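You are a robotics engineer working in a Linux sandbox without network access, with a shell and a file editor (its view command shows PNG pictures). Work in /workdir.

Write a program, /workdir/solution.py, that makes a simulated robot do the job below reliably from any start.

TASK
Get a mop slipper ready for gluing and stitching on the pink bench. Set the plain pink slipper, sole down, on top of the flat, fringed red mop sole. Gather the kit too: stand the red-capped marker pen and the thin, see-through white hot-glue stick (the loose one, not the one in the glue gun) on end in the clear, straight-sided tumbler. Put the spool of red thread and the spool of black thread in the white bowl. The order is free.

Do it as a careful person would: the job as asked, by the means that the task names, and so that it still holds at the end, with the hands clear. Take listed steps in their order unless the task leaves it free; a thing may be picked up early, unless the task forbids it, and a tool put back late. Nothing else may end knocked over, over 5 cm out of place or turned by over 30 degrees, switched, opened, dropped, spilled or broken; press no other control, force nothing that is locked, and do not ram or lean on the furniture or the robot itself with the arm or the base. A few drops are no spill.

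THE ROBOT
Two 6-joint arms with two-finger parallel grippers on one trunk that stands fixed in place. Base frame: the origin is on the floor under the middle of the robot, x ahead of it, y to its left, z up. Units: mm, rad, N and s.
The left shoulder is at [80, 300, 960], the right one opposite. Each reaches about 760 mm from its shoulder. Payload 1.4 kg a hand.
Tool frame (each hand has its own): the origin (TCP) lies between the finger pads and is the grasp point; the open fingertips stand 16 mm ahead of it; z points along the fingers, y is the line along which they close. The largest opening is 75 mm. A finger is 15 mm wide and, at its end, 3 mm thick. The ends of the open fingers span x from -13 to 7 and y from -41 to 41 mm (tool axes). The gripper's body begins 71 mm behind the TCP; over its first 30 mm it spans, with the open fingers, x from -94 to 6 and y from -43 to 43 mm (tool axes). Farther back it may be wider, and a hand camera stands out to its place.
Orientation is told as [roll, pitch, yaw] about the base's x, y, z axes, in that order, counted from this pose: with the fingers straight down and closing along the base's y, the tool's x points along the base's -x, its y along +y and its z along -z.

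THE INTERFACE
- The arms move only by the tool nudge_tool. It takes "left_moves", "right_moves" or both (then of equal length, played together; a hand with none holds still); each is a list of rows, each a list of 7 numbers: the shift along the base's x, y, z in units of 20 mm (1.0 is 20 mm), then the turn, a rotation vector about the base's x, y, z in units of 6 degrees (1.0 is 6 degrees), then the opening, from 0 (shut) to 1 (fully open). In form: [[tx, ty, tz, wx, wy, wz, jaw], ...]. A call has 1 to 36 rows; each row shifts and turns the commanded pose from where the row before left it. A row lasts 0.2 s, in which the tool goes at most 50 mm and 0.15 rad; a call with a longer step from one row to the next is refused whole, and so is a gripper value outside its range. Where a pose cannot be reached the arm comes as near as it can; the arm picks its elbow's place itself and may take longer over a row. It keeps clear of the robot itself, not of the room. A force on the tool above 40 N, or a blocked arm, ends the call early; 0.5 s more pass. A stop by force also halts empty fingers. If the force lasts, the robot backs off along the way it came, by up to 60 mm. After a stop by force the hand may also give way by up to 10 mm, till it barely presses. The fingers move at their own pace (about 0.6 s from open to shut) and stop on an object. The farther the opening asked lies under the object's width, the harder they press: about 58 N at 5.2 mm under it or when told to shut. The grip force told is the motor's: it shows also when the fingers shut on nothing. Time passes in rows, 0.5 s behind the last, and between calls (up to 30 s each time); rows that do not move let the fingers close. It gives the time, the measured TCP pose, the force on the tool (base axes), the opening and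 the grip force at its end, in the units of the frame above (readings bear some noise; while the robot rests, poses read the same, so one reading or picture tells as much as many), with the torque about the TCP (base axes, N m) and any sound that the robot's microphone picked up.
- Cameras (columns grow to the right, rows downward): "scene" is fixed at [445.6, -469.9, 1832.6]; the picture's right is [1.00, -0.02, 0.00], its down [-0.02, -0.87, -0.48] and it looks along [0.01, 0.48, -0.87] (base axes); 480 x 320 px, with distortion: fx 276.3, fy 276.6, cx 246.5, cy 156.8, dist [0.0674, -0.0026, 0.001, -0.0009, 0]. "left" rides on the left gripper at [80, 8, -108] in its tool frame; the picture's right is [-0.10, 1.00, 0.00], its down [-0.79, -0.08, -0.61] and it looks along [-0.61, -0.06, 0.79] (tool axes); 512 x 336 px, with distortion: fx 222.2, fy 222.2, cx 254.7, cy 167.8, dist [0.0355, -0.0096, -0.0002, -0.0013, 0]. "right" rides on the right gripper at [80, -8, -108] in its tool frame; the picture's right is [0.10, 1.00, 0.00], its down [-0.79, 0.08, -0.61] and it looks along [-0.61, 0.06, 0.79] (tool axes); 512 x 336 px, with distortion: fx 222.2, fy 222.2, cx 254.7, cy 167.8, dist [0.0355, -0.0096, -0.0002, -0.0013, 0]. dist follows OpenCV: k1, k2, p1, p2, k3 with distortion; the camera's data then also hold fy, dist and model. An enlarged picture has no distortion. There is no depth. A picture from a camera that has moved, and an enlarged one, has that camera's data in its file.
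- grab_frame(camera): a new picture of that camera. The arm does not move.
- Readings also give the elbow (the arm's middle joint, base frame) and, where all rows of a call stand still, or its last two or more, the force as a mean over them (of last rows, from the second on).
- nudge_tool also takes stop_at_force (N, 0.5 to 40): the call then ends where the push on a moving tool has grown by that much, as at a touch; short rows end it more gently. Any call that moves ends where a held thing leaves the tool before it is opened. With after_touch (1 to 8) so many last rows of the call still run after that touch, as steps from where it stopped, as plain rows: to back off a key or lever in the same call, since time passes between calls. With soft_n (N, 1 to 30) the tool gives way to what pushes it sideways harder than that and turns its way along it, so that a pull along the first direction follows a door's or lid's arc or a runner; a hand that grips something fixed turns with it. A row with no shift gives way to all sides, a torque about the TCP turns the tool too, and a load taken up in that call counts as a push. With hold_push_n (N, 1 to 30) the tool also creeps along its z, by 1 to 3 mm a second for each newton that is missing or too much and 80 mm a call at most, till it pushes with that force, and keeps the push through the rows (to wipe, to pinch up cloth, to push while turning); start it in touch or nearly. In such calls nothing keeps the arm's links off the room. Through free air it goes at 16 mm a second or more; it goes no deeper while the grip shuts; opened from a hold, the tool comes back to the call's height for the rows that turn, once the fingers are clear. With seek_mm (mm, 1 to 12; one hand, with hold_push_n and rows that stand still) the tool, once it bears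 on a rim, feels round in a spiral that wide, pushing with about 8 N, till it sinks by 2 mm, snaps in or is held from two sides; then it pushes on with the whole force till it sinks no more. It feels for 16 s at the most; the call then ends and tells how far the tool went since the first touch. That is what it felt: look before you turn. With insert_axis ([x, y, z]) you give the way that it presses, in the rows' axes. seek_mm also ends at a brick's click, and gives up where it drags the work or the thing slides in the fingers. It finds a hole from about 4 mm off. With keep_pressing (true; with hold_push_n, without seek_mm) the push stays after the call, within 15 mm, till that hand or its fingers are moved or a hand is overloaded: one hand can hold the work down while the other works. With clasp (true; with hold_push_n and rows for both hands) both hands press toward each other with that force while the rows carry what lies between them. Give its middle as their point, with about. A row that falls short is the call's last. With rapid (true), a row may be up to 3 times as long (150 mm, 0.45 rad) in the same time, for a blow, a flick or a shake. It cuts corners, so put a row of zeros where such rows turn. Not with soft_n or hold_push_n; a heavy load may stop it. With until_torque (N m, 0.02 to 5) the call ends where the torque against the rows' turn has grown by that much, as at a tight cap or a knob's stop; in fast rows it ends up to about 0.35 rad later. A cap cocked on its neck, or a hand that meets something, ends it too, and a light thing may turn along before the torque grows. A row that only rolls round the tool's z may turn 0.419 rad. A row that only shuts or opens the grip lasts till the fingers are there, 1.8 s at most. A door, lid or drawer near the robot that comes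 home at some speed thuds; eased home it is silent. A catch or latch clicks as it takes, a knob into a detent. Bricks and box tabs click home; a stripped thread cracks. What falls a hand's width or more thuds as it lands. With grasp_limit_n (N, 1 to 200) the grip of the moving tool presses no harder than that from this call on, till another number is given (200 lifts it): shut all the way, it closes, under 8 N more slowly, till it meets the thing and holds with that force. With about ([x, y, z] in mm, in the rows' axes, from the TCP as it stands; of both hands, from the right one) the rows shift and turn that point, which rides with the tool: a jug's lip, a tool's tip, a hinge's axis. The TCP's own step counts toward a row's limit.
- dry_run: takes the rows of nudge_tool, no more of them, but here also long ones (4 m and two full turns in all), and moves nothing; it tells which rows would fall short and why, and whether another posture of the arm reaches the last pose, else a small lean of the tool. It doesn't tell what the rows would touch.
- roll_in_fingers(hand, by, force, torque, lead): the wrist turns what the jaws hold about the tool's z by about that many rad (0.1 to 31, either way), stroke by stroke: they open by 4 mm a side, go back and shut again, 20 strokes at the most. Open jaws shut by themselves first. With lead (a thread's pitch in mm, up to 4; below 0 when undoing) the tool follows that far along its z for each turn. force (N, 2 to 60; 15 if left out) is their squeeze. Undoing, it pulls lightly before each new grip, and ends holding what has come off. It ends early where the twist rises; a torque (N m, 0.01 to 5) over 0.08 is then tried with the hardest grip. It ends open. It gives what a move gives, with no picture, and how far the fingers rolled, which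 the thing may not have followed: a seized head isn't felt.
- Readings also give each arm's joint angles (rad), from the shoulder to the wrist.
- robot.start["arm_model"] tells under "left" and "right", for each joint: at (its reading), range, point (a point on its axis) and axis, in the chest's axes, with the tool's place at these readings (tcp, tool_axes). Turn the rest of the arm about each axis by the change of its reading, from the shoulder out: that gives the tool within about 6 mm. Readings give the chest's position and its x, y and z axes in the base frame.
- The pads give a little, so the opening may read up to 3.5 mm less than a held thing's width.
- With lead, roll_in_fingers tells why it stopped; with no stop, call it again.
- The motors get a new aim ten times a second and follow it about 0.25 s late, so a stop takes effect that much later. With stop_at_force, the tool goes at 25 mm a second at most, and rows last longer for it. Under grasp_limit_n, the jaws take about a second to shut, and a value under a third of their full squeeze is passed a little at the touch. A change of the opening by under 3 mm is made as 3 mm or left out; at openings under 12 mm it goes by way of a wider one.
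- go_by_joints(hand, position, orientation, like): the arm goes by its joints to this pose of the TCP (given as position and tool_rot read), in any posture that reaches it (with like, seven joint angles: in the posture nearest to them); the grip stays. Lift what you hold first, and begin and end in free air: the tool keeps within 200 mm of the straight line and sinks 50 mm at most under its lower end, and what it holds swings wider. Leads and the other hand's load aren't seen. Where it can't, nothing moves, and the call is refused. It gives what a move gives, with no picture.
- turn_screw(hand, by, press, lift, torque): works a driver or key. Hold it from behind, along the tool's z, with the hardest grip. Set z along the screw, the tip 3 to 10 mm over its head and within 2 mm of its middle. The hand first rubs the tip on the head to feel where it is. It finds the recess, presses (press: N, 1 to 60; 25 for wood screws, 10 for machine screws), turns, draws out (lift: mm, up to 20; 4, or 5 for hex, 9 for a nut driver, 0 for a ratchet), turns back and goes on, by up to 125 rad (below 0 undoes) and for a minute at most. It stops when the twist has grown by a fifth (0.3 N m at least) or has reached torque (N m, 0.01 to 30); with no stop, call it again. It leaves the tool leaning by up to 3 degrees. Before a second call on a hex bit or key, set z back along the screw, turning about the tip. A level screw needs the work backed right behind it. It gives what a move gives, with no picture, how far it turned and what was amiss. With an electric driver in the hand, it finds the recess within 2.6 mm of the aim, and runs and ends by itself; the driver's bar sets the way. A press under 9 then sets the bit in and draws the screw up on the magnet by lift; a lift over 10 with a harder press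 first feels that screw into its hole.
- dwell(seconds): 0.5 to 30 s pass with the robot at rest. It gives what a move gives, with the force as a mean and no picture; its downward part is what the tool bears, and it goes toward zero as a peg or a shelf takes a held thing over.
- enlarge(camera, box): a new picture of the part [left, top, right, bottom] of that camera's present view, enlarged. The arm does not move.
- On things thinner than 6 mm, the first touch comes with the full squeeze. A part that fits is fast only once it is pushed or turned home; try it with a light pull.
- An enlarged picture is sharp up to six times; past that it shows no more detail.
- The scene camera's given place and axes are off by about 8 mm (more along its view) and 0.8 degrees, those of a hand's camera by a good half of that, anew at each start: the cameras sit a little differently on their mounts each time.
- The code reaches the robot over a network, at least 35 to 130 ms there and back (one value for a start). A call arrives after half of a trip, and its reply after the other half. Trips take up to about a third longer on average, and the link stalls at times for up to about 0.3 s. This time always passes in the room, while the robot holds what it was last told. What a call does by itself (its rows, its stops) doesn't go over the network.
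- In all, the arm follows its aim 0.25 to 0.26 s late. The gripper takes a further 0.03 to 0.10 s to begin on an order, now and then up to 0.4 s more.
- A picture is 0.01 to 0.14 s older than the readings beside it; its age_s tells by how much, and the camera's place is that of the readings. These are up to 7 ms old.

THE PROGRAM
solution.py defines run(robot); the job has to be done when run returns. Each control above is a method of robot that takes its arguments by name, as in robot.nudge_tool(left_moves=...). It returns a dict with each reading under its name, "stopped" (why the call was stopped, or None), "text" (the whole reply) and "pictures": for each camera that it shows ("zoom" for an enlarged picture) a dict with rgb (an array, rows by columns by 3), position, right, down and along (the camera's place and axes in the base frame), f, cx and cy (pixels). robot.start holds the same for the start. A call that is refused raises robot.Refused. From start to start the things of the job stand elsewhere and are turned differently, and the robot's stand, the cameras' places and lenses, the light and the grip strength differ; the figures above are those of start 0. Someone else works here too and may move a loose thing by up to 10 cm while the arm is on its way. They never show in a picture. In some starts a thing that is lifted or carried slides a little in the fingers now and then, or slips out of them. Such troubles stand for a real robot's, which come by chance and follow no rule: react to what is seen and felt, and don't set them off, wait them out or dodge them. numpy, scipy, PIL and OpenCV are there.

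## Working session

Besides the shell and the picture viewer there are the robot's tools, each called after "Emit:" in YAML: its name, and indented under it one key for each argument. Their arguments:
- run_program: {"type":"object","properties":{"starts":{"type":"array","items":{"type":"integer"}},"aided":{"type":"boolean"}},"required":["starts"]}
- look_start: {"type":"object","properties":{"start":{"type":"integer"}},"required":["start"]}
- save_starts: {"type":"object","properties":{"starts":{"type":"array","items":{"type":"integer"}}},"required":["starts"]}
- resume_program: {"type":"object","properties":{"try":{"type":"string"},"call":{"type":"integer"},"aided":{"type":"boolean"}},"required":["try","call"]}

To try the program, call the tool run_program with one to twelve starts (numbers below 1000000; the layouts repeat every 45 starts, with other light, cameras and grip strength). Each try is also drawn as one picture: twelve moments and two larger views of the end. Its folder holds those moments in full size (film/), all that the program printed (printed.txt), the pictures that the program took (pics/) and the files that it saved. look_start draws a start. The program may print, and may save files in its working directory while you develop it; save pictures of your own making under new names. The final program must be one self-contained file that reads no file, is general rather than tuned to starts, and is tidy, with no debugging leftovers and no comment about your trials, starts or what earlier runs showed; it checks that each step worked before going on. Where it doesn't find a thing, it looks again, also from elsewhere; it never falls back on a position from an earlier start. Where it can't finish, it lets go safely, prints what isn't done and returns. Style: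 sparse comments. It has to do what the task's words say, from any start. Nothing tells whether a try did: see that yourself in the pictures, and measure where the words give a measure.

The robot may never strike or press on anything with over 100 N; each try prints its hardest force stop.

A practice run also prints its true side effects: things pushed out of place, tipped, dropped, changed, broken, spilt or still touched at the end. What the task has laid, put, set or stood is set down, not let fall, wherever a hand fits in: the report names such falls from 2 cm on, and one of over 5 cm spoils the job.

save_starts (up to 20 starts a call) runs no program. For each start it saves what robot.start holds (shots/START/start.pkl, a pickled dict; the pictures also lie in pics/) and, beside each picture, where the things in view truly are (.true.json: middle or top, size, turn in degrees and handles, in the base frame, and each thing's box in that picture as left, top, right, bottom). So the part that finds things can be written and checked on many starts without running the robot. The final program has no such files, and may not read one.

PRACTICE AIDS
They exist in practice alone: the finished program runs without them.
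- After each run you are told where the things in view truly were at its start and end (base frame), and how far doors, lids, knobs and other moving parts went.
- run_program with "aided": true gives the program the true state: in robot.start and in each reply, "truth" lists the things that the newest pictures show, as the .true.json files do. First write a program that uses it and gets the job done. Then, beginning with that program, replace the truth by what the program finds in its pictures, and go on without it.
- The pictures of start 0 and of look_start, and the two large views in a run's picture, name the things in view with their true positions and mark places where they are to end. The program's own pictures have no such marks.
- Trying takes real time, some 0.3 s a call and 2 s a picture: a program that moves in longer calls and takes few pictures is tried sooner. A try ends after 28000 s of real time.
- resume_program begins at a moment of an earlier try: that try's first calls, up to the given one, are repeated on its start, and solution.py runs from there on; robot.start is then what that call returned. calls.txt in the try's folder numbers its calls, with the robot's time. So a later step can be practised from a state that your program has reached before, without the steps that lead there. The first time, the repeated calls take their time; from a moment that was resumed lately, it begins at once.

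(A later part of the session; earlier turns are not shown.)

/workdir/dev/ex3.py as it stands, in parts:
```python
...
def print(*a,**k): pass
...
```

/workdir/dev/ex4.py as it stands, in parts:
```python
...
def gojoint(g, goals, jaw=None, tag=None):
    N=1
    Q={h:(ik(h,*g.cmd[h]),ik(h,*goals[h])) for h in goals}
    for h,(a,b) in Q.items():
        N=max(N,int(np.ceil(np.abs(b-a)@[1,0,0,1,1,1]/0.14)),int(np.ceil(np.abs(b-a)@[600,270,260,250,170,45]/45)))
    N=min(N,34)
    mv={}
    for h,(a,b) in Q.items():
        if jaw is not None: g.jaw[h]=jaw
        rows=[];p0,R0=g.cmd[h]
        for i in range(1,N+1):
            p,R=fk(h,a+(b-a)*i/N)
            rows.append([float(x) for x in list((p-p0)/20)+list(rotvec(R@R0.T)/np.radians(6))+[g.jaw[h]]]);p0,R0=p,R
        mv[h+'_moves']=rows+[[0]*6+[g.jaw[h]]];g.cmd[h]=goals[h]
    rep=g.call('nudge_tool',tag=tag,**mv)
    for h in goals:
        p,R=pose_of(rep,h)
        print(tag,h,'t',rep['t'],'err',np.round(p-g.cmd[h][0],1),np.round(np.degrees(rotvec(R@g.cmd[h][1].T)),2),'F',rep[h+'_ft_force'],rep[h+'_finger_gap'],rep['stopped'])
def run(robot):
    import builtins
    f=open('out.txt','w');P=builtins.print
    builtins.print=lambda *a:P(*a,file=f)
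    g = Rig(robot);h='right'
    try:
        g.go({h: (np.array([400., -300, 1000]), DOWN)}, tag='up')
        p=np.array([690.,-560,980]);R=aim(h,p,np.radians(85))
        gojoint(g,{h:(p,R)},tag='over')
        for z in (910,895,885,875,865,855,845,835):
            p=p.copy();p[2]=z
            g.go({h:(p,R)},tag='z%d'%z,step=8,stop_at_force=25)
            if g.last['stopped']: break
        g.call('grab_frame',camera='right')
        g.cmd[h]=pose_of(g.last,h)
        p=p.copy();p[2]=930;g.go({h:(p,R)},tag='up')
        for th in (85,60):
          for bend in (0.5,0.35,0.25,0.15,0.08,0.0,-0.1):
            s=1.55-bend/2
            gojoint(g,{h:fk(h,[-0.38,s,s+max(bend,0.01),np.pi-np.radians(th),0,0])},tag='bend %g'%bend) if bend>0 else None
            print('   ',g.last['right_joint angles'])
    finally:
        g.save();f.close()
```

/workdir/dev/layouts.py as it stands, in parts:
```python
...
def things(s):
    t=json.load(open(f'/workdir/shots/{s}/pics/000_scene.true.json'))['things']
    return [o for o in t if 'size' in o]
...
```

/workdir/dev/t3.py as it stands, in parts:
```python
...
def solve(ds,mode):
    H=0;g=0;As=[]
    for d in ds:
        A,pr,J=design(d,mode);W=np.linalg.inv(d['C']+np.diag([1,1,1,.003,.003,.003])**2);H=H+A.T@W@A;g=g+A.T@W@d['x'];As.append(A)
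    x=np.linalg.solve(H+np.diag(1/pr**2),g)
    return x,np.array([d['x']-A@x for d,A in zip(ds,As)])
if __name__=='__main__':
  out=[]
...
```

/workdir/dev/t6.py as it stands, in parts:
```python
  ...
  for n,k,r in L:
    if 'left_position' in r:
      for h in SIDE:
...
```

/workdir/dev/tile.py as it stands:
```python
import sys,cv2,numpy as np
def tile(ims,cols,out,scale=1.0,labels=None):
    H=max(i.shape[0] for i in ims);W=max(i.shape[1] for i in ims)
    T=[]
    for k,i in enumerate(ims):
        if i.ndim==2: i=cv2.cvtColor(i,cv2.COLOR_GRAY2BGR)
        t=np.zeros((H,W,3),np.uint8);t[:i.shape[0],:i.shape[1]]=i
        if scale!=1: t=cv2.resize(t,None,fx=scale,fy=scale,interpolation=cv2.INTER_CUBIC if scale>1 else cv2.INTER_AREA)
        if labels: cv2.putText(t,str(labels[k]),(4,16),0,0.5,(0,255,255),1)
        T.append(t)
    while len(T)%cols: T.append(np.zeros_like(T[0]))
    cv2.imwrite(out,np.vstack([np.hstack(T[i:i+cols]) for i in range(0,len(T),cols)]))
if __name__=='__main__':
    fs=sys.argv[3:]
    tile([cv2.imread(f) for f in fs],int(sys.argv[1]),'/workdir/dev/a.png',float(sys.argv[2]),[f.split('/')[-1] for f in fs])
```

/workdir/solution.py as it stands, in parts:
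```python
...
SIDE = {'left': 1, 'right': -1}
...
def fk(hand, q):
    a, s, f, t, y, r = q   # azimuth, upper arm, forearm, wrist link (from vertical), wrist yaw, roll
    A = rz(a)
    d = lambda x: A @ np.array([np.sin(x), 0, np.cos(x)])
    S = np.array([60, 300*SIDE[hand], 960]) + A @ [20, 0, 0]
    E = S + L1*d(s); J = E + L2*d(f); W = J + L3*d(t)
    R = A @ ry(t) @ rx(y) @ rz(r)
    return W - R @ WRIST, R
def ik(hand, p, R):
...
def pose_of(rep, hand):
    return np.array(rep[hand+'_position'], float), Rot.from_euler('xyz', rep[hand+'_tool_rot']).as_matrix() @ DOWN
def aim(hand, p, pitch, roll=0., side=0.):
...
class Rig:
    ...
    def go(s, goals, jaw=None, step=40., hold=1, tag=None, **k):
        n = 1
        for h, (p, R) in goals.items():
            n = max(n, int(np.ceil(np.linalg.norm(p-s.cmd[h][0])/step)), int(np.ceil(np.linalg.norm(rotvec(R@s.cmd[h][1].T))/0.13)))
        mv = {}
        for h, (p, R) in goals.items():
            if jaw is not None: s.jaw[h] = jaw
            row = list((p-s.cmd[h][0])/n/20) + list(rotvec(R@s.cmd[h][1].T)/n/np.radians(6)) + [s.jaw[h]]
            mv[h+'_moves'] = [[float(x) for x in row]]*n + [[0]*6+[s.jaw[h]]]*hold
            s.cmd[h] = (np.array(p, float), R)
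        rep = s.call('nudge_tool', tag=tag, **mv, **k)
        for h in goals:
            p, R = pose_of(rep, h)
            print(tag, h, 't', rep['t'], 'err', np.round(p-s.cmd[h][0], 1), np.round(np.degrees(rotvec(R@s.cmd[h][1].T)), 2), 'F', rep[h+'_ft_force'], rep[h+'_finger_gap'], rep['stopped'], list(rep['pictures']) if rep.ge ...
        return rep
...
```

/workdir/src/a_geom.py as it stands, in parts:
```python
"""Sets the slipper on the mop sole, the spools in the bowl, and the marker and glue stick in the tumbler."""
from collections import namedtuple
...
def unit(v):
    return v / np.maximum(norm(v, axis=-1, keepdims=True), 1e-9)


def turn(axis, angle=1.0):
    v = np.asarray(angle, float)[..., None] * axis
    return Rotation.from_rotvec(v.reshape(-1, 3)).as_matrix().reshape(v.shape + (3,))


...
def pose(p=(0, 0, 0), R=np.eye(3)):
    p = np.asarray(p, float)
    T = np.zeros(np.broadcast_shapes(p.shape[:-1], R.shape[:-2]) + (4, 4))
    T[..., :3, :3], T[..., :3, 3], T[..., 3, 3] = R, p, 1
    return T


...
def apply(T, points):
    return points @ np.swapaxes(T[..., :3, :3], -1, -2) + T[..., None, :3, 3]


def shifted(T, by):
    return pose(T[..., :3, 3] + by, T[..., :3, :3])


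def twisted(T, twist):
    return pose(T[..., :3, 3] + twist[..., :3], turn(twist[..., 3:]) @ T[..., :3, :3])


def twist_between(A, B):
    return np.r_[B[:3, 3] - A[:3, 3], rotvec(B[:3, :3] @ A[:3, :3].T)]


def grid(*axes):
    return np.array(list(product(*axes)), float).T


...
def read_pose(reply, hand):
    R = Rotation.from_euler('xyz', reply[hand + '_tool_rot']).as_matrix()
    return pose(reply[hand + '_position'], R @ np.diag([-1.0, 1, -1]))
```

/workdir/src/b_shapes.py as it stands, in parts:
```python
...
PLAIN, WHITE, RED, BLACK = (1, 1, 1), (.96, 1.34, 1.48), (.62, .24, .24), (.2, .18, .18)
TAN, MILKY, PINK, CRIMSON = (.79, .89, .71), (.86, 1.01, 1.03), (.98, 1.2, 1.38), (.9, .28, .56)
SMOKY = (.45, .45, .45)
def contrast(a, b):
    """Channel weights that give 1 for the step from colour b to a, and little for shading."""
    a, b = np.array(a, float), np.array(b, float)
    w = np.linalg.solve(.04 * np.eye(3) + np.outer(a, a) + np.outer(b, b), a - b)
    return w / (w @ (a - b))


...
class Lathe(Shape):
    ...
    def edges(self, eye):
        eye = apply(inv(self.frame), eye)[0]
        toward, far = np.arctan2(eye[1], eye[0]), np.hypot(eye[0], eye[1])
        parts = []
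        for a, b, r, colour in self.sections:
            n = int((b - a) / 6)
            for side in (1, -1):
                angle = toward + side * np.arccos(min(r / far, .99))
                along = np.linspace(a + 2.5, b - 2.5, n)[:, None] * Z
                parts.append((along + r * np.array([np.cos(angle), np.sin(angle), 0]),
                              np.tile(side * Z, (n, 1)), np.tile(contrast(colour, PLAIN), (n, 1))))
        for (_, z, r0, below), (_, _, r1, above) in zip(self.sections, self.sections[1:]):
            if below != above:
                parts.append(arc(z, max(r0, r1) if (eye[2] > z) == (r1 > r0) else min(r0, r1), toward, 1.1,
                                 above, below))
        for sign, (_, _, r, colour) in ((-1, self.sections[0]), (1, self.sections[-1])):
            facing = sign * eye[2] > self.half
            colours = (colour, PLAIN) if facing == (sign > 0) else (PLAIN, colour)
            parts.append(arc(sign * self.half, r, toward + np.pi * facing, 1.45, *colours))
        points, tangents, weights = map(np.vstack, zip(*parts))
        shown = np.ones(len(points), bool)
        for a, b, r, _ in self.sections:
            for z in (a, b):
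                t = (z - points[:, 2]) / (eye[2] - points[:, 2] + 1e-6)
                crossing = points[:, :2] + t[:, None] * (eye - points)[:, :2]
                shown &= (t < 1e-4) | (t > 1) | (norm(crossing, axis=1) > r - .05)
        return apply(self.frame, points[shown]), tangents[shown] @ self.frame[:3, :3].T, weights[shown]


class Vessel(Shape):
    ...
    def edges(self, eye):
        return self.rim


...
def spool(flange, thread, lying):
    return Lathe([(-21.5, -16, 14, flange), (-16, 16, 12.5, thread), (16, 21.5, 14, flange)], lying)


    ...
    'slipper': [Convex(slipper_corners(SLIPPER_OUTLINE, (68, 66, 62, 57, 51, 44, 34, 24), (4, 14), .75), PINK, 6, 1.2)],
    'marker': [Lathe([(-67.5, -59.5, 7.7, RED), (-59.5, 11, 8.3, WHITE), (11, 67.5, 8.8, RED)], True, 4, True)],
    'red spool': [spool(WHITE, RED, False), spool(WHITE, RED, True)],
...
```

```bash
cd /workdir && cat > src/c_vision.py <<'E'
# ---------------------------------------------------------------- seeing

def gripper_parts(gap):
    """Corners and padding of the fingers, the body and the camera, in the tool's axes."""
    finger = np.array([(7, 0, 16), (-7, 0, 16), (7, 3, 16), (-7, 3, 16), (7, 0, -65), (7, 28, -65), (-66, 0, -65),
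                       (-66, 12, -65)]) + gap / 2 * Y
    body = grid((-94, 7), (-48, 48), (-58, -90)).T
    return [(finger, 0), (finger * [1, -1, 1], 0), (body, 0), (grid((-43.,), (0,), (-100, -190)).T, 38),
            (np.array([(0., 0, -112), (80, 0, -108)]), 22)]


def camera_pose(picture):
    return pose(picture['position'], np.array([picture['right'], picture['down'], picture['along']]).T)


class View:
    """One picture, with the best knowledge of where it was taken from."""

    def __init__(self, picture, camera):
        self.camera, self.rgb = camera, np.float32(picture['rgb'])
        self.told = self.pose = camera_pose(picture)
        self.f = np.array([picture['f'], picture.get('fy', picture['f'])])
        self.centre = np.array([picture['cx'], picture['cy']])
        self.dist = np.array(picture.get('dist', np.zeros(5)), float)
        self.size = np.array(self.rgb.shape[1::-1])
        self.plain = self.joints = None
        self.robot = np.zeros(self.rgb.shape[:2], np.uint8)
        self.slopes = {}

    def pixels(self, local):
        depth = local[..., 2:]
        xy = np.where(depth > 10, local[..., :2] / np.maximum(depth, 10), 9)
        if self.dist.any():
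            k1, k2, p1, p2, _ = self.dist
            x, y = xy[..., 0], xy[..., 1]
            r2 = np.minimum(x * x + y * y, 2.5)
            xy = xy * (1 + k1 * r2 + k2 * r2 * r2 + 2 * p1 * y + 2 * p2 * x)[..., None] + r2[..., None] * [p2, p1]
        return xy * self.f + self.centre

    def project(self, points, T=None):
        T = self.pose if T is None else T
        return self.pixels((points - T[..., None, :3, 3]) @ T[..., :3, :3])

    def scale(self, point):
        return self.f[0] / max((point - self.pose[:3, 3]) @ self.pose[:3, 2], 50)

    def inside(self, uv):
        return ((uv > 3) & (uv < self.size - 4)).all(-1)

    @staticmethod
    def sample(image, uv):
        maps = np.float32(uv).reshape(-1, uv.shape[-2], 2)
        values = cv2.remap(image, maps, None, cv2.INTER_LINEAR, borderMode=cv2.BORDER_CONSTANT)
        return values.reshape(uv.shape[:-1] + image.shape[2:])

    def paint(self, image, points, padding, value):
        ahead = points[(points - self.pose[:3, 3]) @ self.pose[:3, 2] > 12]
        if len(ahead):
            hull = cv2.convexHull(np.int32(self.project(ahead).clip(-3000, 3000)))
            cv2.fillConvexPoly(image, hull, value)
            cv2.polylines(image, [hull], True, value, int(2 * padding * self.scale(ahead.mean(0))) + 3)

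    def normals(self, points, tangents):
        uv = self.project(points)
        along = unit(self.project(points + .2 * tangents) - uv)
        return uv, along[:, ::-1] * [1, -1]

    def response(self, uv, normals, weights, blur):
        """The share of the expected colour step that is found across each edge point."""
        blur = round(max(blur, .8) * 2.5) / 2.5
        if blur not in self.slopes:
            smooth = cv2.GaussianBlur(self.rgb, (0, 0), blur) / self.plain
            gain = np.sqrt(2 * np.pi * (blur ** 2 + 1)) / 8
            self.slopes[blur] = [cv2.Sobel(smooth, -1, dx, 1 - dx, scale=gain) for dx in (1, 0)]
        return sum(np.einsum('...kc,kc->...k', self.sample(slope, uv), np.float32(weights * normals[:, [i]]))
                   for i, slope in enumerate(self.slopes[blur]))

    def outline(self, shape, T, cover):
        """The edge points of a shape that this view should show, and how many it has in all."""
        points, tangents, weights = shape.edges(apply(inv(T), self.pose[:3, 3])[0])
        points, tangents = apply(T, points), tangents @ T[:3, :3].T
        uv, normals = self.normals(points, tangents)
        shown = self.inside(uv) & (self.sample(cover, uv) <= np.maximum(points[:, 2] - BENCH, 0))
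        return points[shown], uv[shown], normals[shown], weights[shown], len(points)

    def support(self, shape, T, cover):
        """How well the picture bears out a pose, and the share of the outline that it shows."""
        points, uv, normals, weights, count = self.outline(shape, T, cover)
        if len(points) < 4:
            return 0.0, 0.0
        found = self.response(uv, normals, weights, 1.5 * shape.rough * self.scale(T[:3, 3]))
        return agreement(found).mean(), len(points) / count

    def match(self, shape, T, cover, window):
        """Nearest true edges: model points, pixels per mm of motion, offsets in pixels, and their spread."""
        points, uv, normals, weights, _ = self.outline(shape, T, cover)
        if len(points) < 4:
            return np.zeros((0, 3)), np.zeros((0, 3)), np.zeros(0), np.zeros(0)
        rough = shape.rough * self.scale(T[:3, 3])
        window = window + rough
        offsets = np.linspace(-window, window, 21)
        found = self.response(uv + offsets[:, None, None] * normals, normals, weights, max(rough, window / 5))
        peak = (found[1:-1] >= found[:-2]) & (found[1:-1] > found[2:])
        best = 1 + np.argmax(peak * np.minimum(found, 1.2)[1:-1] * np.exp(-(offsets[1:-1, None] / window) ** 2), 0)
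        a, b, c = (found[best + k, np.arange(len(uv))] for k in (-1, 0, 1))
        offset = offsets[best] + window / 20 * (a - c) / np.minimum(a - 2 * b + c, -1e-6)
        slope = np.stack([((self.project(points + axis) - uv) * normals).sum(1) for axis in np.eye(3)], 1)
        good = (b > .25) & (b >= a) & (b > c)
        return points[good], slope[good], offset[good], np.hypot(.5, rough) / np.minimum(b[good] / .6, 1)

    def guesses(self, shape, spots, cover, count=3):
        """The (x, y, yaw) among the spots at which the shape fits the picture best."""
        middle = spots + Z * shape.cloud[:, 2].mean()
        spots = spots[self.inside(self.project(middle))]
        if shape.seed and len(spots):
            height, colour = shape.seed
            smooth = cv2.GaussianBlur(self.rgb, (0, 0), 1) / self.plain
            tint = np.concatenate([self.sample(smooth, part[:, None])[:, 0] for part in
                                   np.array_split(self.project(spots + height * Z), len(spots) // 30000 + 1)])
            spots = spots[(tint - PLAIN) @ contrast(colour, PLAIN) > .3]
        found = []
        blocks = (spots[:, :2] // 100) @ [1, 100]
        for block in np.unique(blocks):
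            some = spots[blocks == block]
            middle = some.mean(0)
            moves = np.float32((some - middle) @ self.pose[:3, :3])[:, None]
            scores = np.zeros((len(shape.yaws), len(some)))
            for k, yaw in enumerate(shape.yaws):
                T = pose(middle, turn(Z, yaw))
                points, tangents, weights = shape.edges(apply(inv(T), self.pose[:3, 3])[0])
                if len(points) < 8:
                    continue
                points = apply(T, points)
                _, normals = self.normals(points, tangents @ T[:3, :3].T)
                uv = self.pixels(np.float32(apply(inv(self.pose), points)) + moves)
                shown = self.inside(uv) & (self.sample(cover, uv) <= points[:, 2] - BENCH)
                votes = agreement(self.response(uv, normals, weights, .45 * shape.step * self.scale(middle)))
                scores[k] = (votes * shown).sum(1) / (.7 * shown.sum(1) + .3 * len(points))
            found.append(np.c_[scores.max(0), some[:, :2], shape.yaws[scores.argmax(0)]])
        found = np.vstack(found + [np.zeros((0, 4))])
        best = []
        while len(found) and len(best) < count:
            best.append(found[found[:, 0].argmax()])
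            found = found[norm(found[:, 1:3] - best[-1][1:3], axis=1) > 4 * shape.step]
        return [b for b in best if b[0] > .25]


def agreement(response):
    return np.clip(response / .55, -1, 1) * np.clip(2.2 - .4 * np.abs(response), .3, 1)


def robust_step(J, offset, spread, information, deviation, window):
    """One Gauss-Newton step against a Gaussian prior, with stray edges weighed down."""
    step = np.zeros(len(deviation))
    for width in (window, window / 2, window / 4):
        weight = 1 / (1 + ((offset - J @ step) / np.maximum(spread, width)) ** 2) / (2.5 * spread) ** 2
        H = information + J.T @ (J * weight[:, None])
        step = np.linalg.solve(H, J.T @ (weight * offset) - information @ deviation)
    return step, H


def twist_rows(points, slope, pivot):
    return np.c_[slope, np.cross(points - pivot, slope)]


class Thing:
    def __init__(self, name, slot):
        self.name, self.slot, self.shape = name, slice(slot, slot + 3), SHAPES[name][0]
        self.known = False      # it lies on the bench and its place is in the map


class Map:
    """One Kalman filter over the places of the things and the errors of the cameras and arms."""
    SLOTS = {'scene': slice(0, 6), 'left': slice(6, 21), 'right': slice(21, 36)}
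    # Per arm: six joint offsets, a shift of the whole arm, and the twist of its camera on the mount.
    ARM_MEAN = np.r_[rad([0, 0, 0, 2, 0, 0]), 8, 0, 0, np.zeros(6)]
    ARM_SPREAD = np.r_[rad([.8, .4, .4, 1.8, 2.3, 2.3]), 8, 5, 5, 4.5, 4.5, 4.5, rad([.4, .4, .4])]
    JITTER = {'scene': np.r_[.1, .1, .1, rad([.01] * 3)], 'hand': np.r_[1.2, 1.2, 1.2, rad([.3] * 3)]}
    UNKNOWN = np.array([15, 15, .3])

    def __init__(self, start):
        self.things = {name: Thing(name, 36 + 3 * k) for k, name in enumerate(SHAPES)}
        self.x = np.r_[np.zeros(6), self.ARM_MEAN, self.ARM_MEAN, np.zeros(3 * len(SHAPES))]
        self.P = np.diag(np.r_[9, 9, 13, rad([.7] * 3), self.ARM_SPREAD, self.ARM_SPREAD,
                               np.tile(self.UNKNOWN, len(SHAPES))] ** 2)
        self.mount = {h: inv(read_pose(start, h)) @ camera_pose(start['pictures'][h]) for h in SIDE}

    def known(self, but=()):
        return [t for t in self.things.values() if t.known and t not in but]

    def place(self, thing, x=None):
        px, py, yaw = (self.x if x is None else x)[thing.slot]
        return pose((px, py, BENCH), turn(Z, yaw))

    def put(self, thing, shape, place, spread):
        thing.shape, thing.known = shape, True
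        self.x[thing.slot] = place
        self.P[thing.slot, :] = self.P[:, thing.slot] = 0
        self.loosen(thing, spread)

    def loosen(self, thing, mm):
        self.P[thing.slot, thing.slot] += np.diag([mm, mm, mm / 60]) ** 2

    def tool(self, hand, q, x=None):
        """Where the fingers truly are when the joints read q."""
        error = (self.x if x is None else x)[self.SLOTS[hand]]
        return shifted(fk(hand, q + error[:6]), error[6:9])

    def joints(self, hand, T):
        error = self.x[self.SLOTS[hand]]
        q, spare = ik(hand, shifted(T, -error[6:9]))
        return q - error[:6], spare

    def eye(self, view, x):
        error = x[self.SLOTS[view.camera]]
        if view.camera == 'scene':
            return twisted(view.told, error)
        return self.tool(view.camera, view.joints, x) @ twisted(self.mount[view.camera], error[9:])

    def eye_slopes(self, view, x):
        A, T = np.zeros((6, len(x))), self.eye(view, x)
        for k in range(len(x))[self.SLOTS[view.camera]]:
            A[:, k] = twist_between(T, self.eye(view, x + 1e-4 * (np.arange(len(x)) == k))) / 1e-4
        return A

    def cover(self, view, but, x=None):
        """Per pixel, the height of the tallest thing that may hide what lies there."""
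        cover = np.zeros_like(view.robot)
        for thing in sorted(self.known([but]), key=lambda t: t.shape.cloud[:, 2].max()):
            cloud = thing.shape.cloud
            view.paint(cover, apply(self.place(thing, x), cloud), 1, int(cloud[:, 2].max()))
        return np.maximum(cover, view.robot)

    def rough_turns(self, view, covariance):
        """Twists of a poorly known camera that bring the outlines near their edges."""
        blank = np.zeros_like(view.robot)
        view.size = view.size + 0
        parts = [view.outline(t.shape, self.place(t), blank) for t in self.known()]
        points, _, normals, weights = (np.concatenate(p) for p in list(zip(*parts))[:4])
        if len(points) < 20:
            return [np.zeros(6)]
        rng = np.random.default_rng(0)

        def scores(twists, blur):
            uv = view.project(points, twisted(view.pose, twists))
            return (agreement(view.response(uv, normals, weights, blur)) * (view.sample(view.robot, uv) == 0)).sum(1)

        twists = rng.multivariate_normal(np.zeros(6), 1.5 * covariance, 2500)
        twists = twists[np.argsort(-scores(twists, 4))[:24]]
        for share, blur in ((.25, 3), (.12, 2), (.06, 2)):
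            tries = twists[:, None] + share * rng.multivariate_normal(np.zeros(6), covariance, (len(twists), 60))
            found = scores(tries.reshape(-1, 6), blur).reshape(len(twists), -1)
            twists = tries[np.arange(len(twists)), found.argmax(1)][np.argsort(-found.max(1))[:len(twists) // 2]]
        return twists

    def adjust(self, view, things, covariance, start, windows):
        n = len(self.x)
        information, deviation = np.linalg.inv(covariance), start
        A = np.c_[self.eye_slopes(view, self.x), np.eye(6)]
        H, covers = information, None
        for window in windows + (None,):
            x = self.x + deviation[:n]
            view.pose = twisted(self.eye(view, x), deviation[n:])
            covers = covers or {t: self.cover(view, t, x) for t in things}
            if window is None or not things:
                break
            rows = []
            for thing in things:
                T = self.place(thing, x)
                points, slope, offset, spread = view.match(thing.shape, T, covers[thing], window)
                J = -twist_rows(points, slope, view.pose[:3, 3]) @ A
                J[:, thing.slot] = twist_rows(points, slope, T[:3, 3])[:, [0, 1, 5]] * [1, 1, len(thing.shape.yaws) > 1]
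                rows.append((J, offset, spread))
            step, H = robust_step(*map(np.concatenate, zip(*rows)), information, deviation, window)
            deviation = deviation + step
        return deviation, H, {t: view.support(t.shape, self.place(t, x), covers[t]) for t in things}

    def fuse(self, view):
        """Takes a picture into the map. Gives each known thing's support and shown share."""
        n = len(self.x)
        for thing in self.known():
            self.loosen(thing, .3)
        covariance = np.zeros((n + 6, n + 6))
        covariance[:n, :n] = self.P
        covariance[n:, n:] = np.diag(self.JITTER['scene' if view.camera == 'scene' else 'hand'] ** 2)
        view.pose = self.eye(view, self.x)
        A = np.c_[self.eye_slopes(view, self.x), np.eye(6)]
        doubt = A @ covariance @ A.T
        starts = [np.zeros(n + 6)]
        if view.camera != 'scene' and np.sqrt(np.trace(doubt[3:, 3:])) > rad(1.2) and self.known():
            starts = [covariance @ A.T @ np.linalg.solve(doubt, twist) for twist in self.rough_turns(view, doubt)]
        fits = [self.adjust(view, self.known(), covariance, start, (8, 5, 3, 2)) for start in starts]
        deviation, _, seen = max(fits, key=lambda fit: sum(s * share for s, share in fit[2].values()))
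        good = [t for t, (support, share) in seen.items() if support > .5 and share > .2]
        deviation, H, better = self.adjust(view, good, covariance, deviation * bool(good), (3, 2, 2))
        self.x = self.x + deviation[:n]
        self.P = np.linalg.inv(H)[:n, :n]
        return {**seen, **better}

    def polish(self, shape, place, views, covers):
        """Refines a guess over several views. Gives the place, its support and how much of it showed."""
        information = np.diag(1 / self.UNKNOWN ** 2)
        place = np.array(place, float)
        for window in (1.5 * shape.step, shape.step, 2, 1.5, None):
            T = pose((*place[:2], BENCH), turn(Z, place[2]))
            if window is None:
                break
            matches = [v.match(shape, T, c, max(2, window * v.scale(T[:3, 3]))) for v, c in zip(views, covers)]
            points, slope, offset, spread = map(np.concatenate, zip(*matches))
            J = twist_rows(points, slope, T[:3, 3])[:, [0, 1, 5]] * [1, 1, len(shape.yaws) > 1]
            place += robust_step(J, offset, spread, information, np.zeros(3), window)[0]
        support, share = np.array([v.support(shape, T, c) for v, c in zip(views, covers)]).T
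        return place, support @ share / (share.sum() + .12), share.sum()

    def overlaps(self, thing, shape, place):
        cloud = apply(pose((*place[:2], BENCH), turn(Z, place[2])), shape.cloud[::3])
        for other in self.known([thing]):
            if {thing.name, other.name} == {'slipper', 'mop sole'}:
                continue
            low = other.shape.cloud[other.shape.cloud[:, 2] < cloud[:, 2].max() - BENCH + 8]
            hull = cv2.convexHull(np.float32(apply(self.place(other), low)[:, :2]))
            if np.mean([cv2.pointPolygonTest(hull, tuple(p), True) > 2 for p in cloud[:, :2]]) > .25:
                return True
        return False

    def search(self, thing, views, near=None, within=140):
        """The best (support, shape, place) for a thing, over the whole bench or near a point."""
        covers = [self.cover(view, thing) for view in views]
        best = (0.0, None, None)
        for shape in SHAPES[thing.name]:
            spots = grid(np.arange(420, 860, shape.step), np.arange(-570, 640, shape.step), (BENCH,)).T
            if near is not None:
                spots = spots[norm(spots[:, :2] - near[:2], axis=1) < within]
            guesses = [g for view, cover in zip(views, covers) for g in view.guesses(shape, spots, cover)]
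            guesses = [g for g in sorted(guesses, key=lambda g: -g[0]) if not self.overlaps(thing, shape, g[1:])]
            for guess in guesses[:5]:
                place, support, _ = self.polish(shape, guess[1:], views, covers)
                if support > best[0]:
                    best = (support, shape, place)
        return best


E
sed -i '/view.size = view.size + 0/d' src/c_vision.py
cat > dev/mk.py <<'E'
import glob,sys
src=''.join(open(f).read() for f in sorted(glob.glob('/workdir/src/[a-y]_*.py')))
open('/workdir/dev/sol.py','w').write(src.rstrip()+'\n')
if len(sys.argv)>1:
    tail=''.join(open(f).read() for f in sys.argv[1:] if f!='final')
    open('/workdir/solution.py','w').write(src.rstrip()+'\n'+tail)
E
cat > dev/u.py <<'E'
import sys,pickle,time,os
sys.path.insert(0,'/workdir/dev')
from sol import *
from tile import tile
np.set_printoptions(precision=2,suppress=True,linewidth=200)
def load(r): return pickle.load(open(f'/workdir/runs/{r}/log.pkl','rb'))
def pic(rep): return list(rep['pictures'].values())[0]
NAMES={'white bowl':'bowl','right-foot plain slipper':'slipper','marker pen':'marker','mop sole':'mop sole','tumbler':'tumbler','glue stick':'glue stick'}
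def truths(T):
    o={}
    for t in T:
        n=NAMES.get(t['name'])
        if t['name']=='thread spool': n='spool1' if 'spool0' in o else 'spool0'
        if n: o[n]=np.r_[t['centre'][:2],rad(t['yaw'])]
    return o
def show(view,items,k=2):
    im=cv2.resize(np.uint8(view.rgb[:,:,::-1]),None,fx=k,fy=k,interpolation=cv2.INTER_CUBIC)
    for shape,T,cover in items:
        pts,uv,n,w,_=view.outline(shape,T,view.robot if cover is None else cover)
        if len(uv)<1: continue
        r=view.response(uv,n,w,1.5*shape.rough*view.scale(T[:3,3]))
        for u,a in zip(uv,r): cv2.circle(im,tuple(np.int32(((u+.5)*k-.5)*8)),9,(0,255,0) if a>.4 else (255,0,0),-1,cv2.LINE_AA,3)
    return im
def benchcol(view):
    G=grid(np.arange(520,850,15),np.arange(-450,500,15),(BENCH,)).T
    uv=view.project(G);uv=uv[view.inside(uv)];uv=uv[view.sample(view.robot,uv)==0]
    return np.float32(np.median(view.sample(view.rgb,uv),0))
def P(p): return pose((p[0],p[1],BENCH),turn(Z,p[2]))
E
python3 dev/mk.py; cat > dev/p1.py <<'E'
from u import *
V=pickle.load(open('dev/views.pkl','rb'))
ims=[]
for s in (3,4):
    v=V[s];tr=truths(v['T']);pl=benchcol(View(v['pics']['tile'],'scene'))
    for n,k in (('right-foot plain slipper','slipper'),('mop sole','mop sole'),('tumbler','tumbler')):
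        view=View(v['pics'][n],'scene');view.plain=pl
        ims.append(show(view,[(SHAPES[m if 'spool' not in m else 'red spool'][0],P(p),None) for m,p in tr.items()],1.4))
tile(ims,3,'dev/a.png')
E
python3 dev/p1.py
```

```text
(no output)
```

View /workdir/dev/a.png

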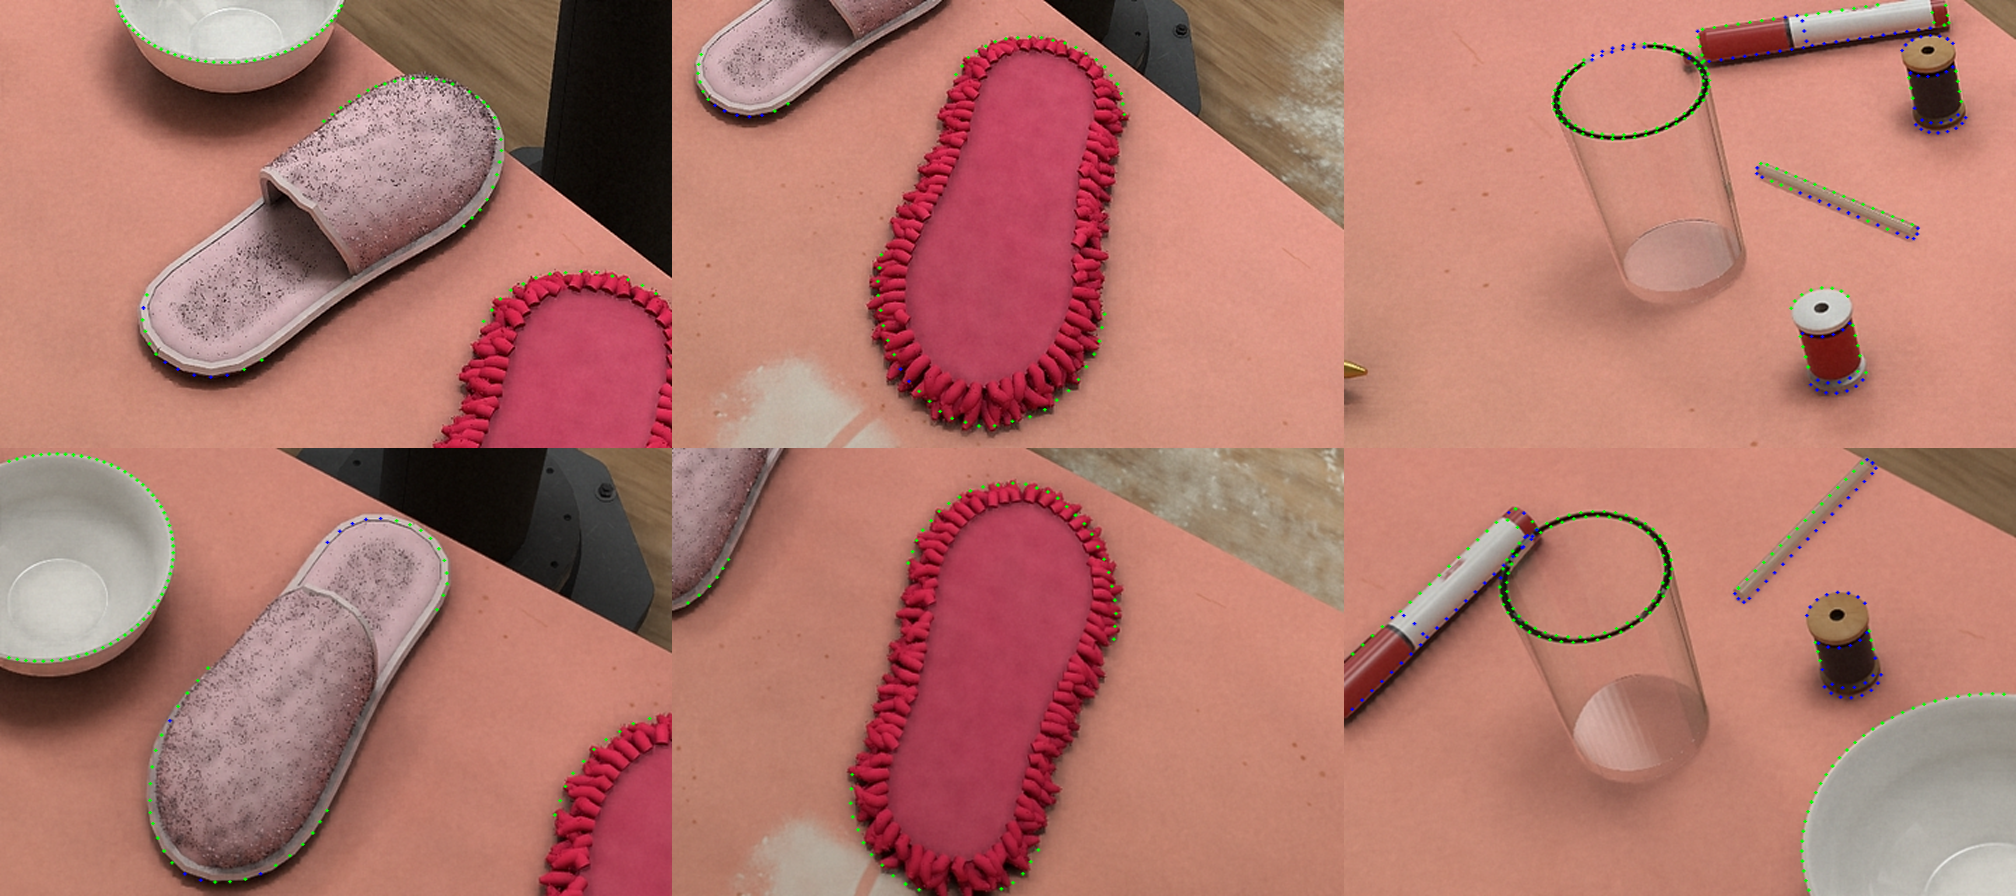

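```bash
cd /workdir && cat > dev/p2.py <<'E'
from u import *
V=pickle.load(open('dev/views.pkl','rb'))
rows=[]
for s,v in V.items():
    tr=truths(v['T']);pl=benchcol(View(v['pics']['tile'],'scene'));row=[]
    for n,k,z,L in (('glue stick','glue stick',3.5,60),('marker pen','marker',8.8,76)):
        view=View(v['pics'][n],'scene');T=P(tr[k]);c=T[:3,3]+z*Z;ax=T[:3,0];e=unit(view.pose[:3,3]-c);w=unit(np.cross(e,ax));w*=np.sign(w[2])
        i,j=np.meshgrid(np.arange(-L,L,.25),np.arange(14,-14,-.25))
        im=view.sample(view.rgb,view.project(c+i[...,None]*ax+j[...,None]*w))/pl*[200,140,120]
        im=np.uint8(im.clip(0,255)[:,:,::-1]).copy()
        for x in range(-60,61,10):cv2.circle(im,(int((x+L)*4),4),1+(x==0),(0,255,0),-1)
        for y in (-z,z):cv2.line(im,(0,int((14-y)*4)),(12,int((14-y)*4)),(0,255,0),1)
        cv2.putText(im,'%d up %.2f'%(s,w[2]),(20,105),0,.4,(0,0,0),1)
        row.append(im)
    view=View(v['pics']['thread spool'],'scene');T=P(tr['spool1']);c=T[:3,3]+21.5*Z;e=unit(view.pose[:3,3]-c);w=unit(np.cross(e,Z));up=np.cross(w,e)
    i,j=np.meshgrid(np.arange(-35,35,.25),np.arange(14,-14,-.25))
    row.append(np.uint8(view.sample(view.rgb,view.project(c+i[...,None]*up+j[...,None]*w))[:,:,::-1]))
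    rows.append(np.hstack(row))
cv2.imwrite('dev/a.png',np.vstack(rows))
E
python3 dev/p2.py
```

```text
(no output)
```

View /workdir/dev/a.png

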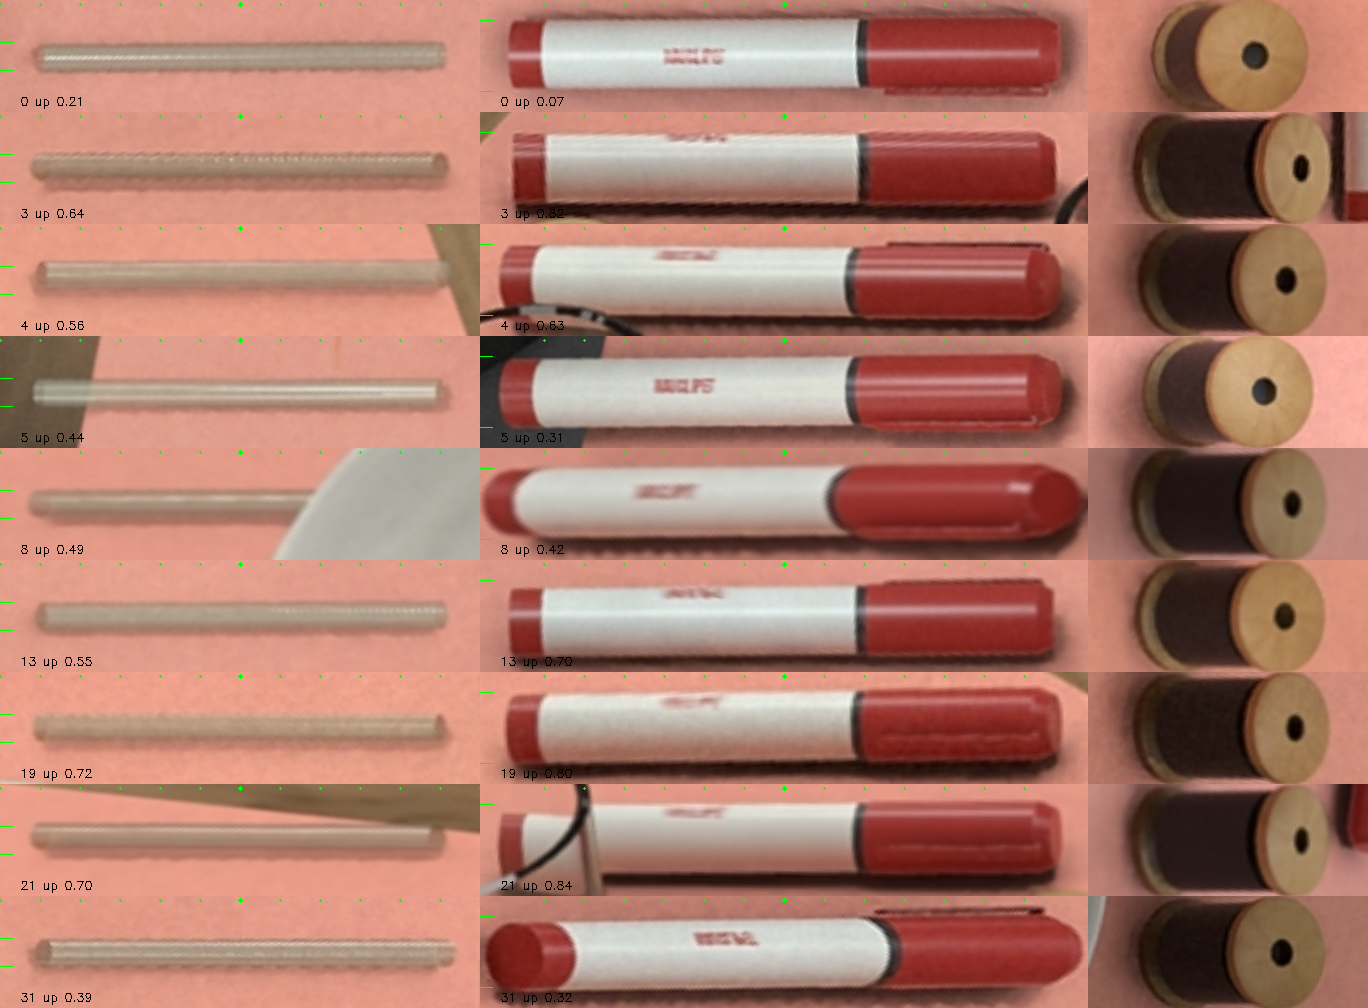

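```bash
cd /workdir && python3 - <<'E'
s=open('src/b_shapes.py').read()
s=s.replace("(-59.5, 11, 8.3, WHITE), (11, 67.5, 8.8, RED)","(-59.5, 19, 8.3, WHITE), (19, 67.5, 8.8, RED)")
s=s.replace("[(-21.5, -16, 14, flange), (-16, 16, 12.5, thread), (16, 21.5, 14, flange)]","[(-21.5, -17.5, 14, flange), (-17.5, 17.5, 12.5, thread), (17.5, 21.5, 14, flange)]")
s=s.replace("""        shown = np.ones(len(points), bool)
""","""        # The contact shadow swallows the lowest edges of anything opaque.
        shown = (apply(self.frame, points)[:, 2] > 5.5) | (self.sections[0][3] == MILKY)
""")
s=s.replace("(.86, 1.01, 1.03)","(.87, 1.0, 1.01)")
open('src/b_shapes.py','w').write(s)
E
python3 dev/mk.py; cat > dev/p3.py <<'E'
from u import *
def mkview(rep,cam,last,m,plain):
    v=View(pic(rep),cam)
    if cam!='scene':
        v.joints=ik(cam,read_pose(last,cam))[0];v.pose=m.eye(v,m.x)
    else: v.pose=m.eye(v,m.x)
    for h in SIDE:
        if cam in(h,'scene'):
            T=m.tool(h,ik(h,read_pose(last,h))[0])
            for pts,pad in gripper_parts(last[h+'_finger_gap'])[:5 if cam=='scene' else 3]: v.paint(v.robot,apply(T,pts),pad+4,255)
    if cam not in plain: plain[cam]=benchcol(v)
    v.plain=plain[cam]
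    return v
def errs(m,tr):
    o={}
    for n,t in m.things.items():
        if not t.known: o[n]=None;continue
        x=m.x[t.slot];r=min([tr['spool0'],tr['spool1']],key=lambda p:norm(p[:2]-x[:2])) if 'spool' in n else tr[n]
        per=np.pi if 'stick' in n else 2*np.pi
        o[n]=np.r_[x[:2]-r[:2],np.degrees((x[2]-r[2]+per/2)%per-per/2)*(len(t.shape.yaws)>1)]
    return o
if __name__=='__main__':
  ims=[]
  for run in sys.argv[1:]:
    L=load(run);tr=truths(L[0][2]['truth']);m=Map(L[0][2]);plain={};views=[];hand=[]
    for n,k,r in L:
        if 'left_position' in r: last=r
        if k and k['tag'] in('scene','tile'):
            v=mkview(r,'scene',last,m,plain)
            if k['tag']=='tile': views.append(v)
        if k and k['tag']=='pose' and n=='grab_frame': hand.append((r,k['camera'],last))
    o=run
    for n,t in m.things.items():
        t0=time.time();s,shape,pl=m.search(t,views)
        o+=' %s %.2f (%.1fs)'%(n[:5],s,time.time()-t0)
        if s>.45: m.put(t,shape,pl,15)
    print(o)
    for v in views: m.fuse(v)
    print('  ',*[e if e is None else e.round(0).astype(int) for e in errs(m,tr).values()])
    for i,(r,cam,last) in enumerate(hand[:12]):
        t0=time.time();v=mkview(r,cam,last,m,plain);seen=m.fuse(v)
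        if i<4 or i>9: print('   ',cam[0],' '.join('%s %.2f/%.1f'%(t.name[:3],*s) for t,s in seen.items() if s[1]>0),'%.1fs'%(time.time()-t0),np.degrees(m.x[m.SLOTS[cam]][:6]).round(1),m.x[m.SLOTS[cam]][6:12].round(0))
        if i<2: ims.append(show(v,[(t.shape,m.place(t),m.cover(v,t)) for t in m.known()],1))
    print('  ',*[e if e is None else e.round(0).astype(int) for e in errs(m,tr).values()])
  tile(ims,4,'dev/a.png')
E
python3 dev/p3.py 006_start0 006_start3 006_start6 006_start8
```

```text
006_start0 mop s 0.78 (0.9s) bowl 0.94 (0.4s) slipp 0.85 (2.0s) marke 0.93 (5.9s) red s 0.60 (1.6s) black 0.82 (2.3s) tumbl 0.92 (0.7s) glue  0.95 (5.9s)
   [ 0  8 -1] [-2  7  0] [-2  7  0] [1 9 0] [-1  8  0] [-1  8  0] [-1  8  0] [-1  8 -1]
    l mop 1.00/0.9 bow 1.00/0.3 sli 0.96/0.7 0.2s [ 0.3  0.1  0.1  2.6  0.  -1.4] [ 8.  1. -1.  0.  1.  1.]
    r mop 0.75/0.7 bow 1.00/0.5 sli 0.93/1.0 mar 0.93/1.0 red 0.88/1.0 bla 0.92/1.0 tum 0.13/0.7 glu 1.00/1.0 0.4s [ 0.1 -0.3 -0.2  0.1  1.   1. ] [-4.  3.  3.  1.  3. -3.]
    l mop 1.00/0.8 bow 1.00/0.3 sli 0.80/0.6 red 0.96/1.0 glu 0.91/0.9 0.3s [ 0.1  0.1  0.   2.1  0.  -2.1] [ 7.  2. -1.  3.  2.  0.]
    r bow 1.00/0.6 sli 0.91/0.4 mar 0.94/0.7 red 0.98/0.5 bla 0.91/0.9 tum 0.90/0.1 glu 1.00/1.0 0.1s [ 0.1 -0.3 -0.1  0.   1.   1. ] [ 1.  2.  2.  3.  5. -7.]
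    l mop 0.95/0.6 bow 1.00/0.7 sli 0.83/0.6 red 0.98/0.7 0.1s [ 0.4 -0.1  0.1  2.1 -0.1 -1.4] [10.  2. -3.  6.  1. -1.]
    r bow 1.00/0.7 sli 0.94/0.7 mar 0.93/1.0 red 0.97/1.0 bla 0.92/1.0 glu 0.99/1.0 0.1s [ 0.4 -0.1 -0.1  0.   1.   1.4] [-0.  2.  2.  2.  4. -9.]
   [ 1  5 -1] [0 5 0] [0 4 2] [5 5 1] [2 6 0] [2 5 0] [4 5 0] [2 5 0]
006_start3 mop s 0.81 (1.7s) bowl 0.65 (0.4s) slipp 0.80 (2.8s) marke 0.80 (7.1s) red s 0.96 (2.5s) black 0.87 (3.3s) tumbl 0.68 (0.9s) glue  0.96 (6.6s)
   [ -4 -20  -1] [-10 -19   0] [-10 -21  -2] [ -9 -17   4] [-11 -21   0] [-12 -23   0] [-11 -22   0] [-11 -25  -1]
    l mop 0.98/0.7 bow 1.00/0.6 sli 0.85/0.9 red 0.97/1.0 0.2s [-0.4 -0.4 -0.2 -1.2  1.7 -0.4] [-4. -3.  2.  4. -2. -2.]
    r bow 1.00/0.2 mar 0.45/0.5 red 1.00/1.0 tum 0.38/1.0 glu 0.99/1.0 0.2s [-0.7 -0.1 -0.   2.9  1.5  1.3] [ 3. -3.  2.  0. -2. -2.]
    l mop 0.99/0.8 bow 1.00/0.4 sli 0.93/0.7 red 0.89/0.9 0.1s [-0.5 -0.3 -0.2 -1.5  1.7 -0.8] [-6. -2.  1.  3. -2. -2.]
    r mar 0.77/0.6 red 0.99/1.0 bla 0.78/0.8 tum 0.68/0.3 glu 0.78/1.0 0.2s [-0.6 -0.1 -0.   2.2  1.2  1.4] [ 4. -4. -1.  2. -4.  0.]
    l mop 0.99/0.7 bow 1.00/0.8 sli 0.77/0.8 red 0.87/0.8 tum -0.01/0.8 0.1s [-0.4 -0.2 -0.2 -1.9  1.8 -0.5] [-6. -3.  1.  3. -1. -3.]
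    r mop 0.87/0.4 bow 1.00/0.4 sli 0.81/0.5 mar 0.79/1.0 red 1.00/1.0 bla 0.80/1.0 tum 0.38/0.5 glu 0.93/1.0 0.1s [-0.3  0.  -0.   2.4  2.   2.3] [ 3. -4. -1.  0. -0. -1.]
   [  4 -15  -2] [ -4 -13   0] [ -2 -14  -1] [ -8 -13  -1] [ -7 -16   0] [ -7 -14   0] [ -7 -16   0] [ -6 -16  -2]
006_start6 mop s 0.93 (2.2s) bowl 0.89 (0.5s) slipp 0.93 (3.4s) marke 0.88 (8.7s) red s 0.75 (3.3s) black 0.89 (4.2s) tumbl 0.92 (1.0s) glue  0.94 (8.4s)
   [-18 -10 177] [-13  -8   0] [-16  -7   3] [-8 -4  0] [-12  -6   0] [-11  -5   0] [-10  -4   0] [-11  -6   2]
    l mop 0.96/0.5 bow 1.00/0.5 sli 0.64/0.7 red 0.92/0.5 tum 0.04/0.5 0.2s [-0.3 -0.1 -0.   2.   1.5 -0.7] [ 1. -1.  0.  2. -1. -1.]
    r mop 0.88/0.4 bow 0.25/0.5 sli 0.49/0.6 mar 0.52/1.0 red 0.64/1.0 bla 0.77/1.0 tum 0.57/0.4 glu 1.00/0.4 0.3s [-0.  -0.2 -0.1  1.1 -0.5 -0. ] [-0. -2.  1.  2. -1. -2.]
    l mop 0.87/0.7 bow 1.00/0.9 sli 0.64/1.0 red 1.00/0.2 bla 0.92/1.0 tum 0.05/1.0 glu 0.90/0.6 0.1s [ 0.1  0.  -0.1  1.6  1.2 -0.4] [-1. -2.  4.  1. -0. -5.]
    r mop 0.92/0.8 bow 0.25/0.5 sli 0.54/0.8 mar 0.62/1.0 red 0.65/1.0 bla 0.85/1.0 tum 0.22/1.0 glu -0.37/1.0 0.1s [-0.2 -0.1 -0.1  0.6 -0.7 -0.2] [-2. -2.  2.  1. -1. -2.]
    l mop 0.80/0.7 bow 1.00/1.0 sli 0.87/0.7 red 0.99/0.6 tum 0.10/0.6 glu 0.95/0.1 0.1s [ 0.4  0.1 -0.   1.6  1.4 -0.3] [ 0. -2.  3.  3. -1. -9.]
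    r mop 0.73/0.1 bow 0.28/0.5 sli 0.22/0.3 0.0s [-0.5 -0.1 -0.1  0.4 -0.9 -0.6] [-2. -1.  2.  5.  0. -3.]
   [ -7  -2 178] [-5 -3  0] [-6 -2  2] [-3 -1  0] [-5 -2  0] [-4 -2  0] [-4 -1  0] [-5 -2  0]
006_start8 mop s 0.93 (1.5s) bowl 0.96 (0.4s) slipp 0.92 (2.9s) marke 0.83 (7.6s) red s 0.93 (2.6s) black 0.85 (3.5s) tumbl 0.69 (0.9s) glue  0.93 (7.8s)
   [ 9 18 -1] [ 7 16  0] [ 7 13 -3] [ 4 18  0] [ 5 14  0] [ 5 16  0] [ 4 15  0] [ 6 26 -1]
    l mop 0.97/0.6 bow 1.00/0.5 sli 0.80/0.9 mar 0.83/0.9 tum 0.08/1.0 glu 0.95/0.8 0.3s [ 0.6  0.1  0.   2.3 -0.1 -0.6] [13.  3. -1. -0.  3.  1.]
    r mop 0.66/0.6 bow 1.00/0.7 sli 0.70/0.7 mar 0.94/0.7 red 0.99/1.0 bla 0.94/1.0 tum 0.21/0.7 glu 0.83/1.0 0.3s [ 0.1 -0.  -0.1  1.2  0.4  2.6] [ 8.  3.  1. -2.  2. -0.]
    l mop 0.99/0.5 bow 1.00/0.8 sli 0.72/1.0 mar 0.80/1.0 bla 0.95/1.0 tum 0.00/1.0 glu 0.84/1.0 0.1s [ 0.5  0.1  0.   2.3  0.  -0.8] [12.  3. -0. -2.  2.  1.]
    r mop 0.89/0.3 bow 1.00/0.3 sli 0.66/0.6 mar 0.96/1.0 red 1.00/1.0 bla 0.92/1.0 tum 0.81/0.3 glu 0.85/1.0 0.1s [ 0.1 -0.  -0.1  1.   0.2  2.3] [ 9.  4.  1.  0.  1. -1.]
    l mop 0.99/0.2 bow 1.00/0.8 sli 0.84/0.8 red 0.89/1.0 bla 0.94/1.0 0.1s [ 0.4  0.2 -0.   2.   0.1 -1.2] [12.  2. -1.  1. -0.  1.]
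    r mop 0.94/0.4 bow 1.00/0.5 sli 0.90/0.2 mar 0.95/1.0 red 1.00/1.0 bla 0.94/1.0 tum 0.35/0.3 glu 0.90/1.0 0.1s [-0.  -0.  -0.   0.9 -0.   2.1] [11.  5.  1.  3. -1. -2.]
   [ 4 11  0] [5 8 0] [ 4  6 -1] [6 8 0] [5 9 0] [6 8 0] [6 9 0] [ 7 18  0]
```

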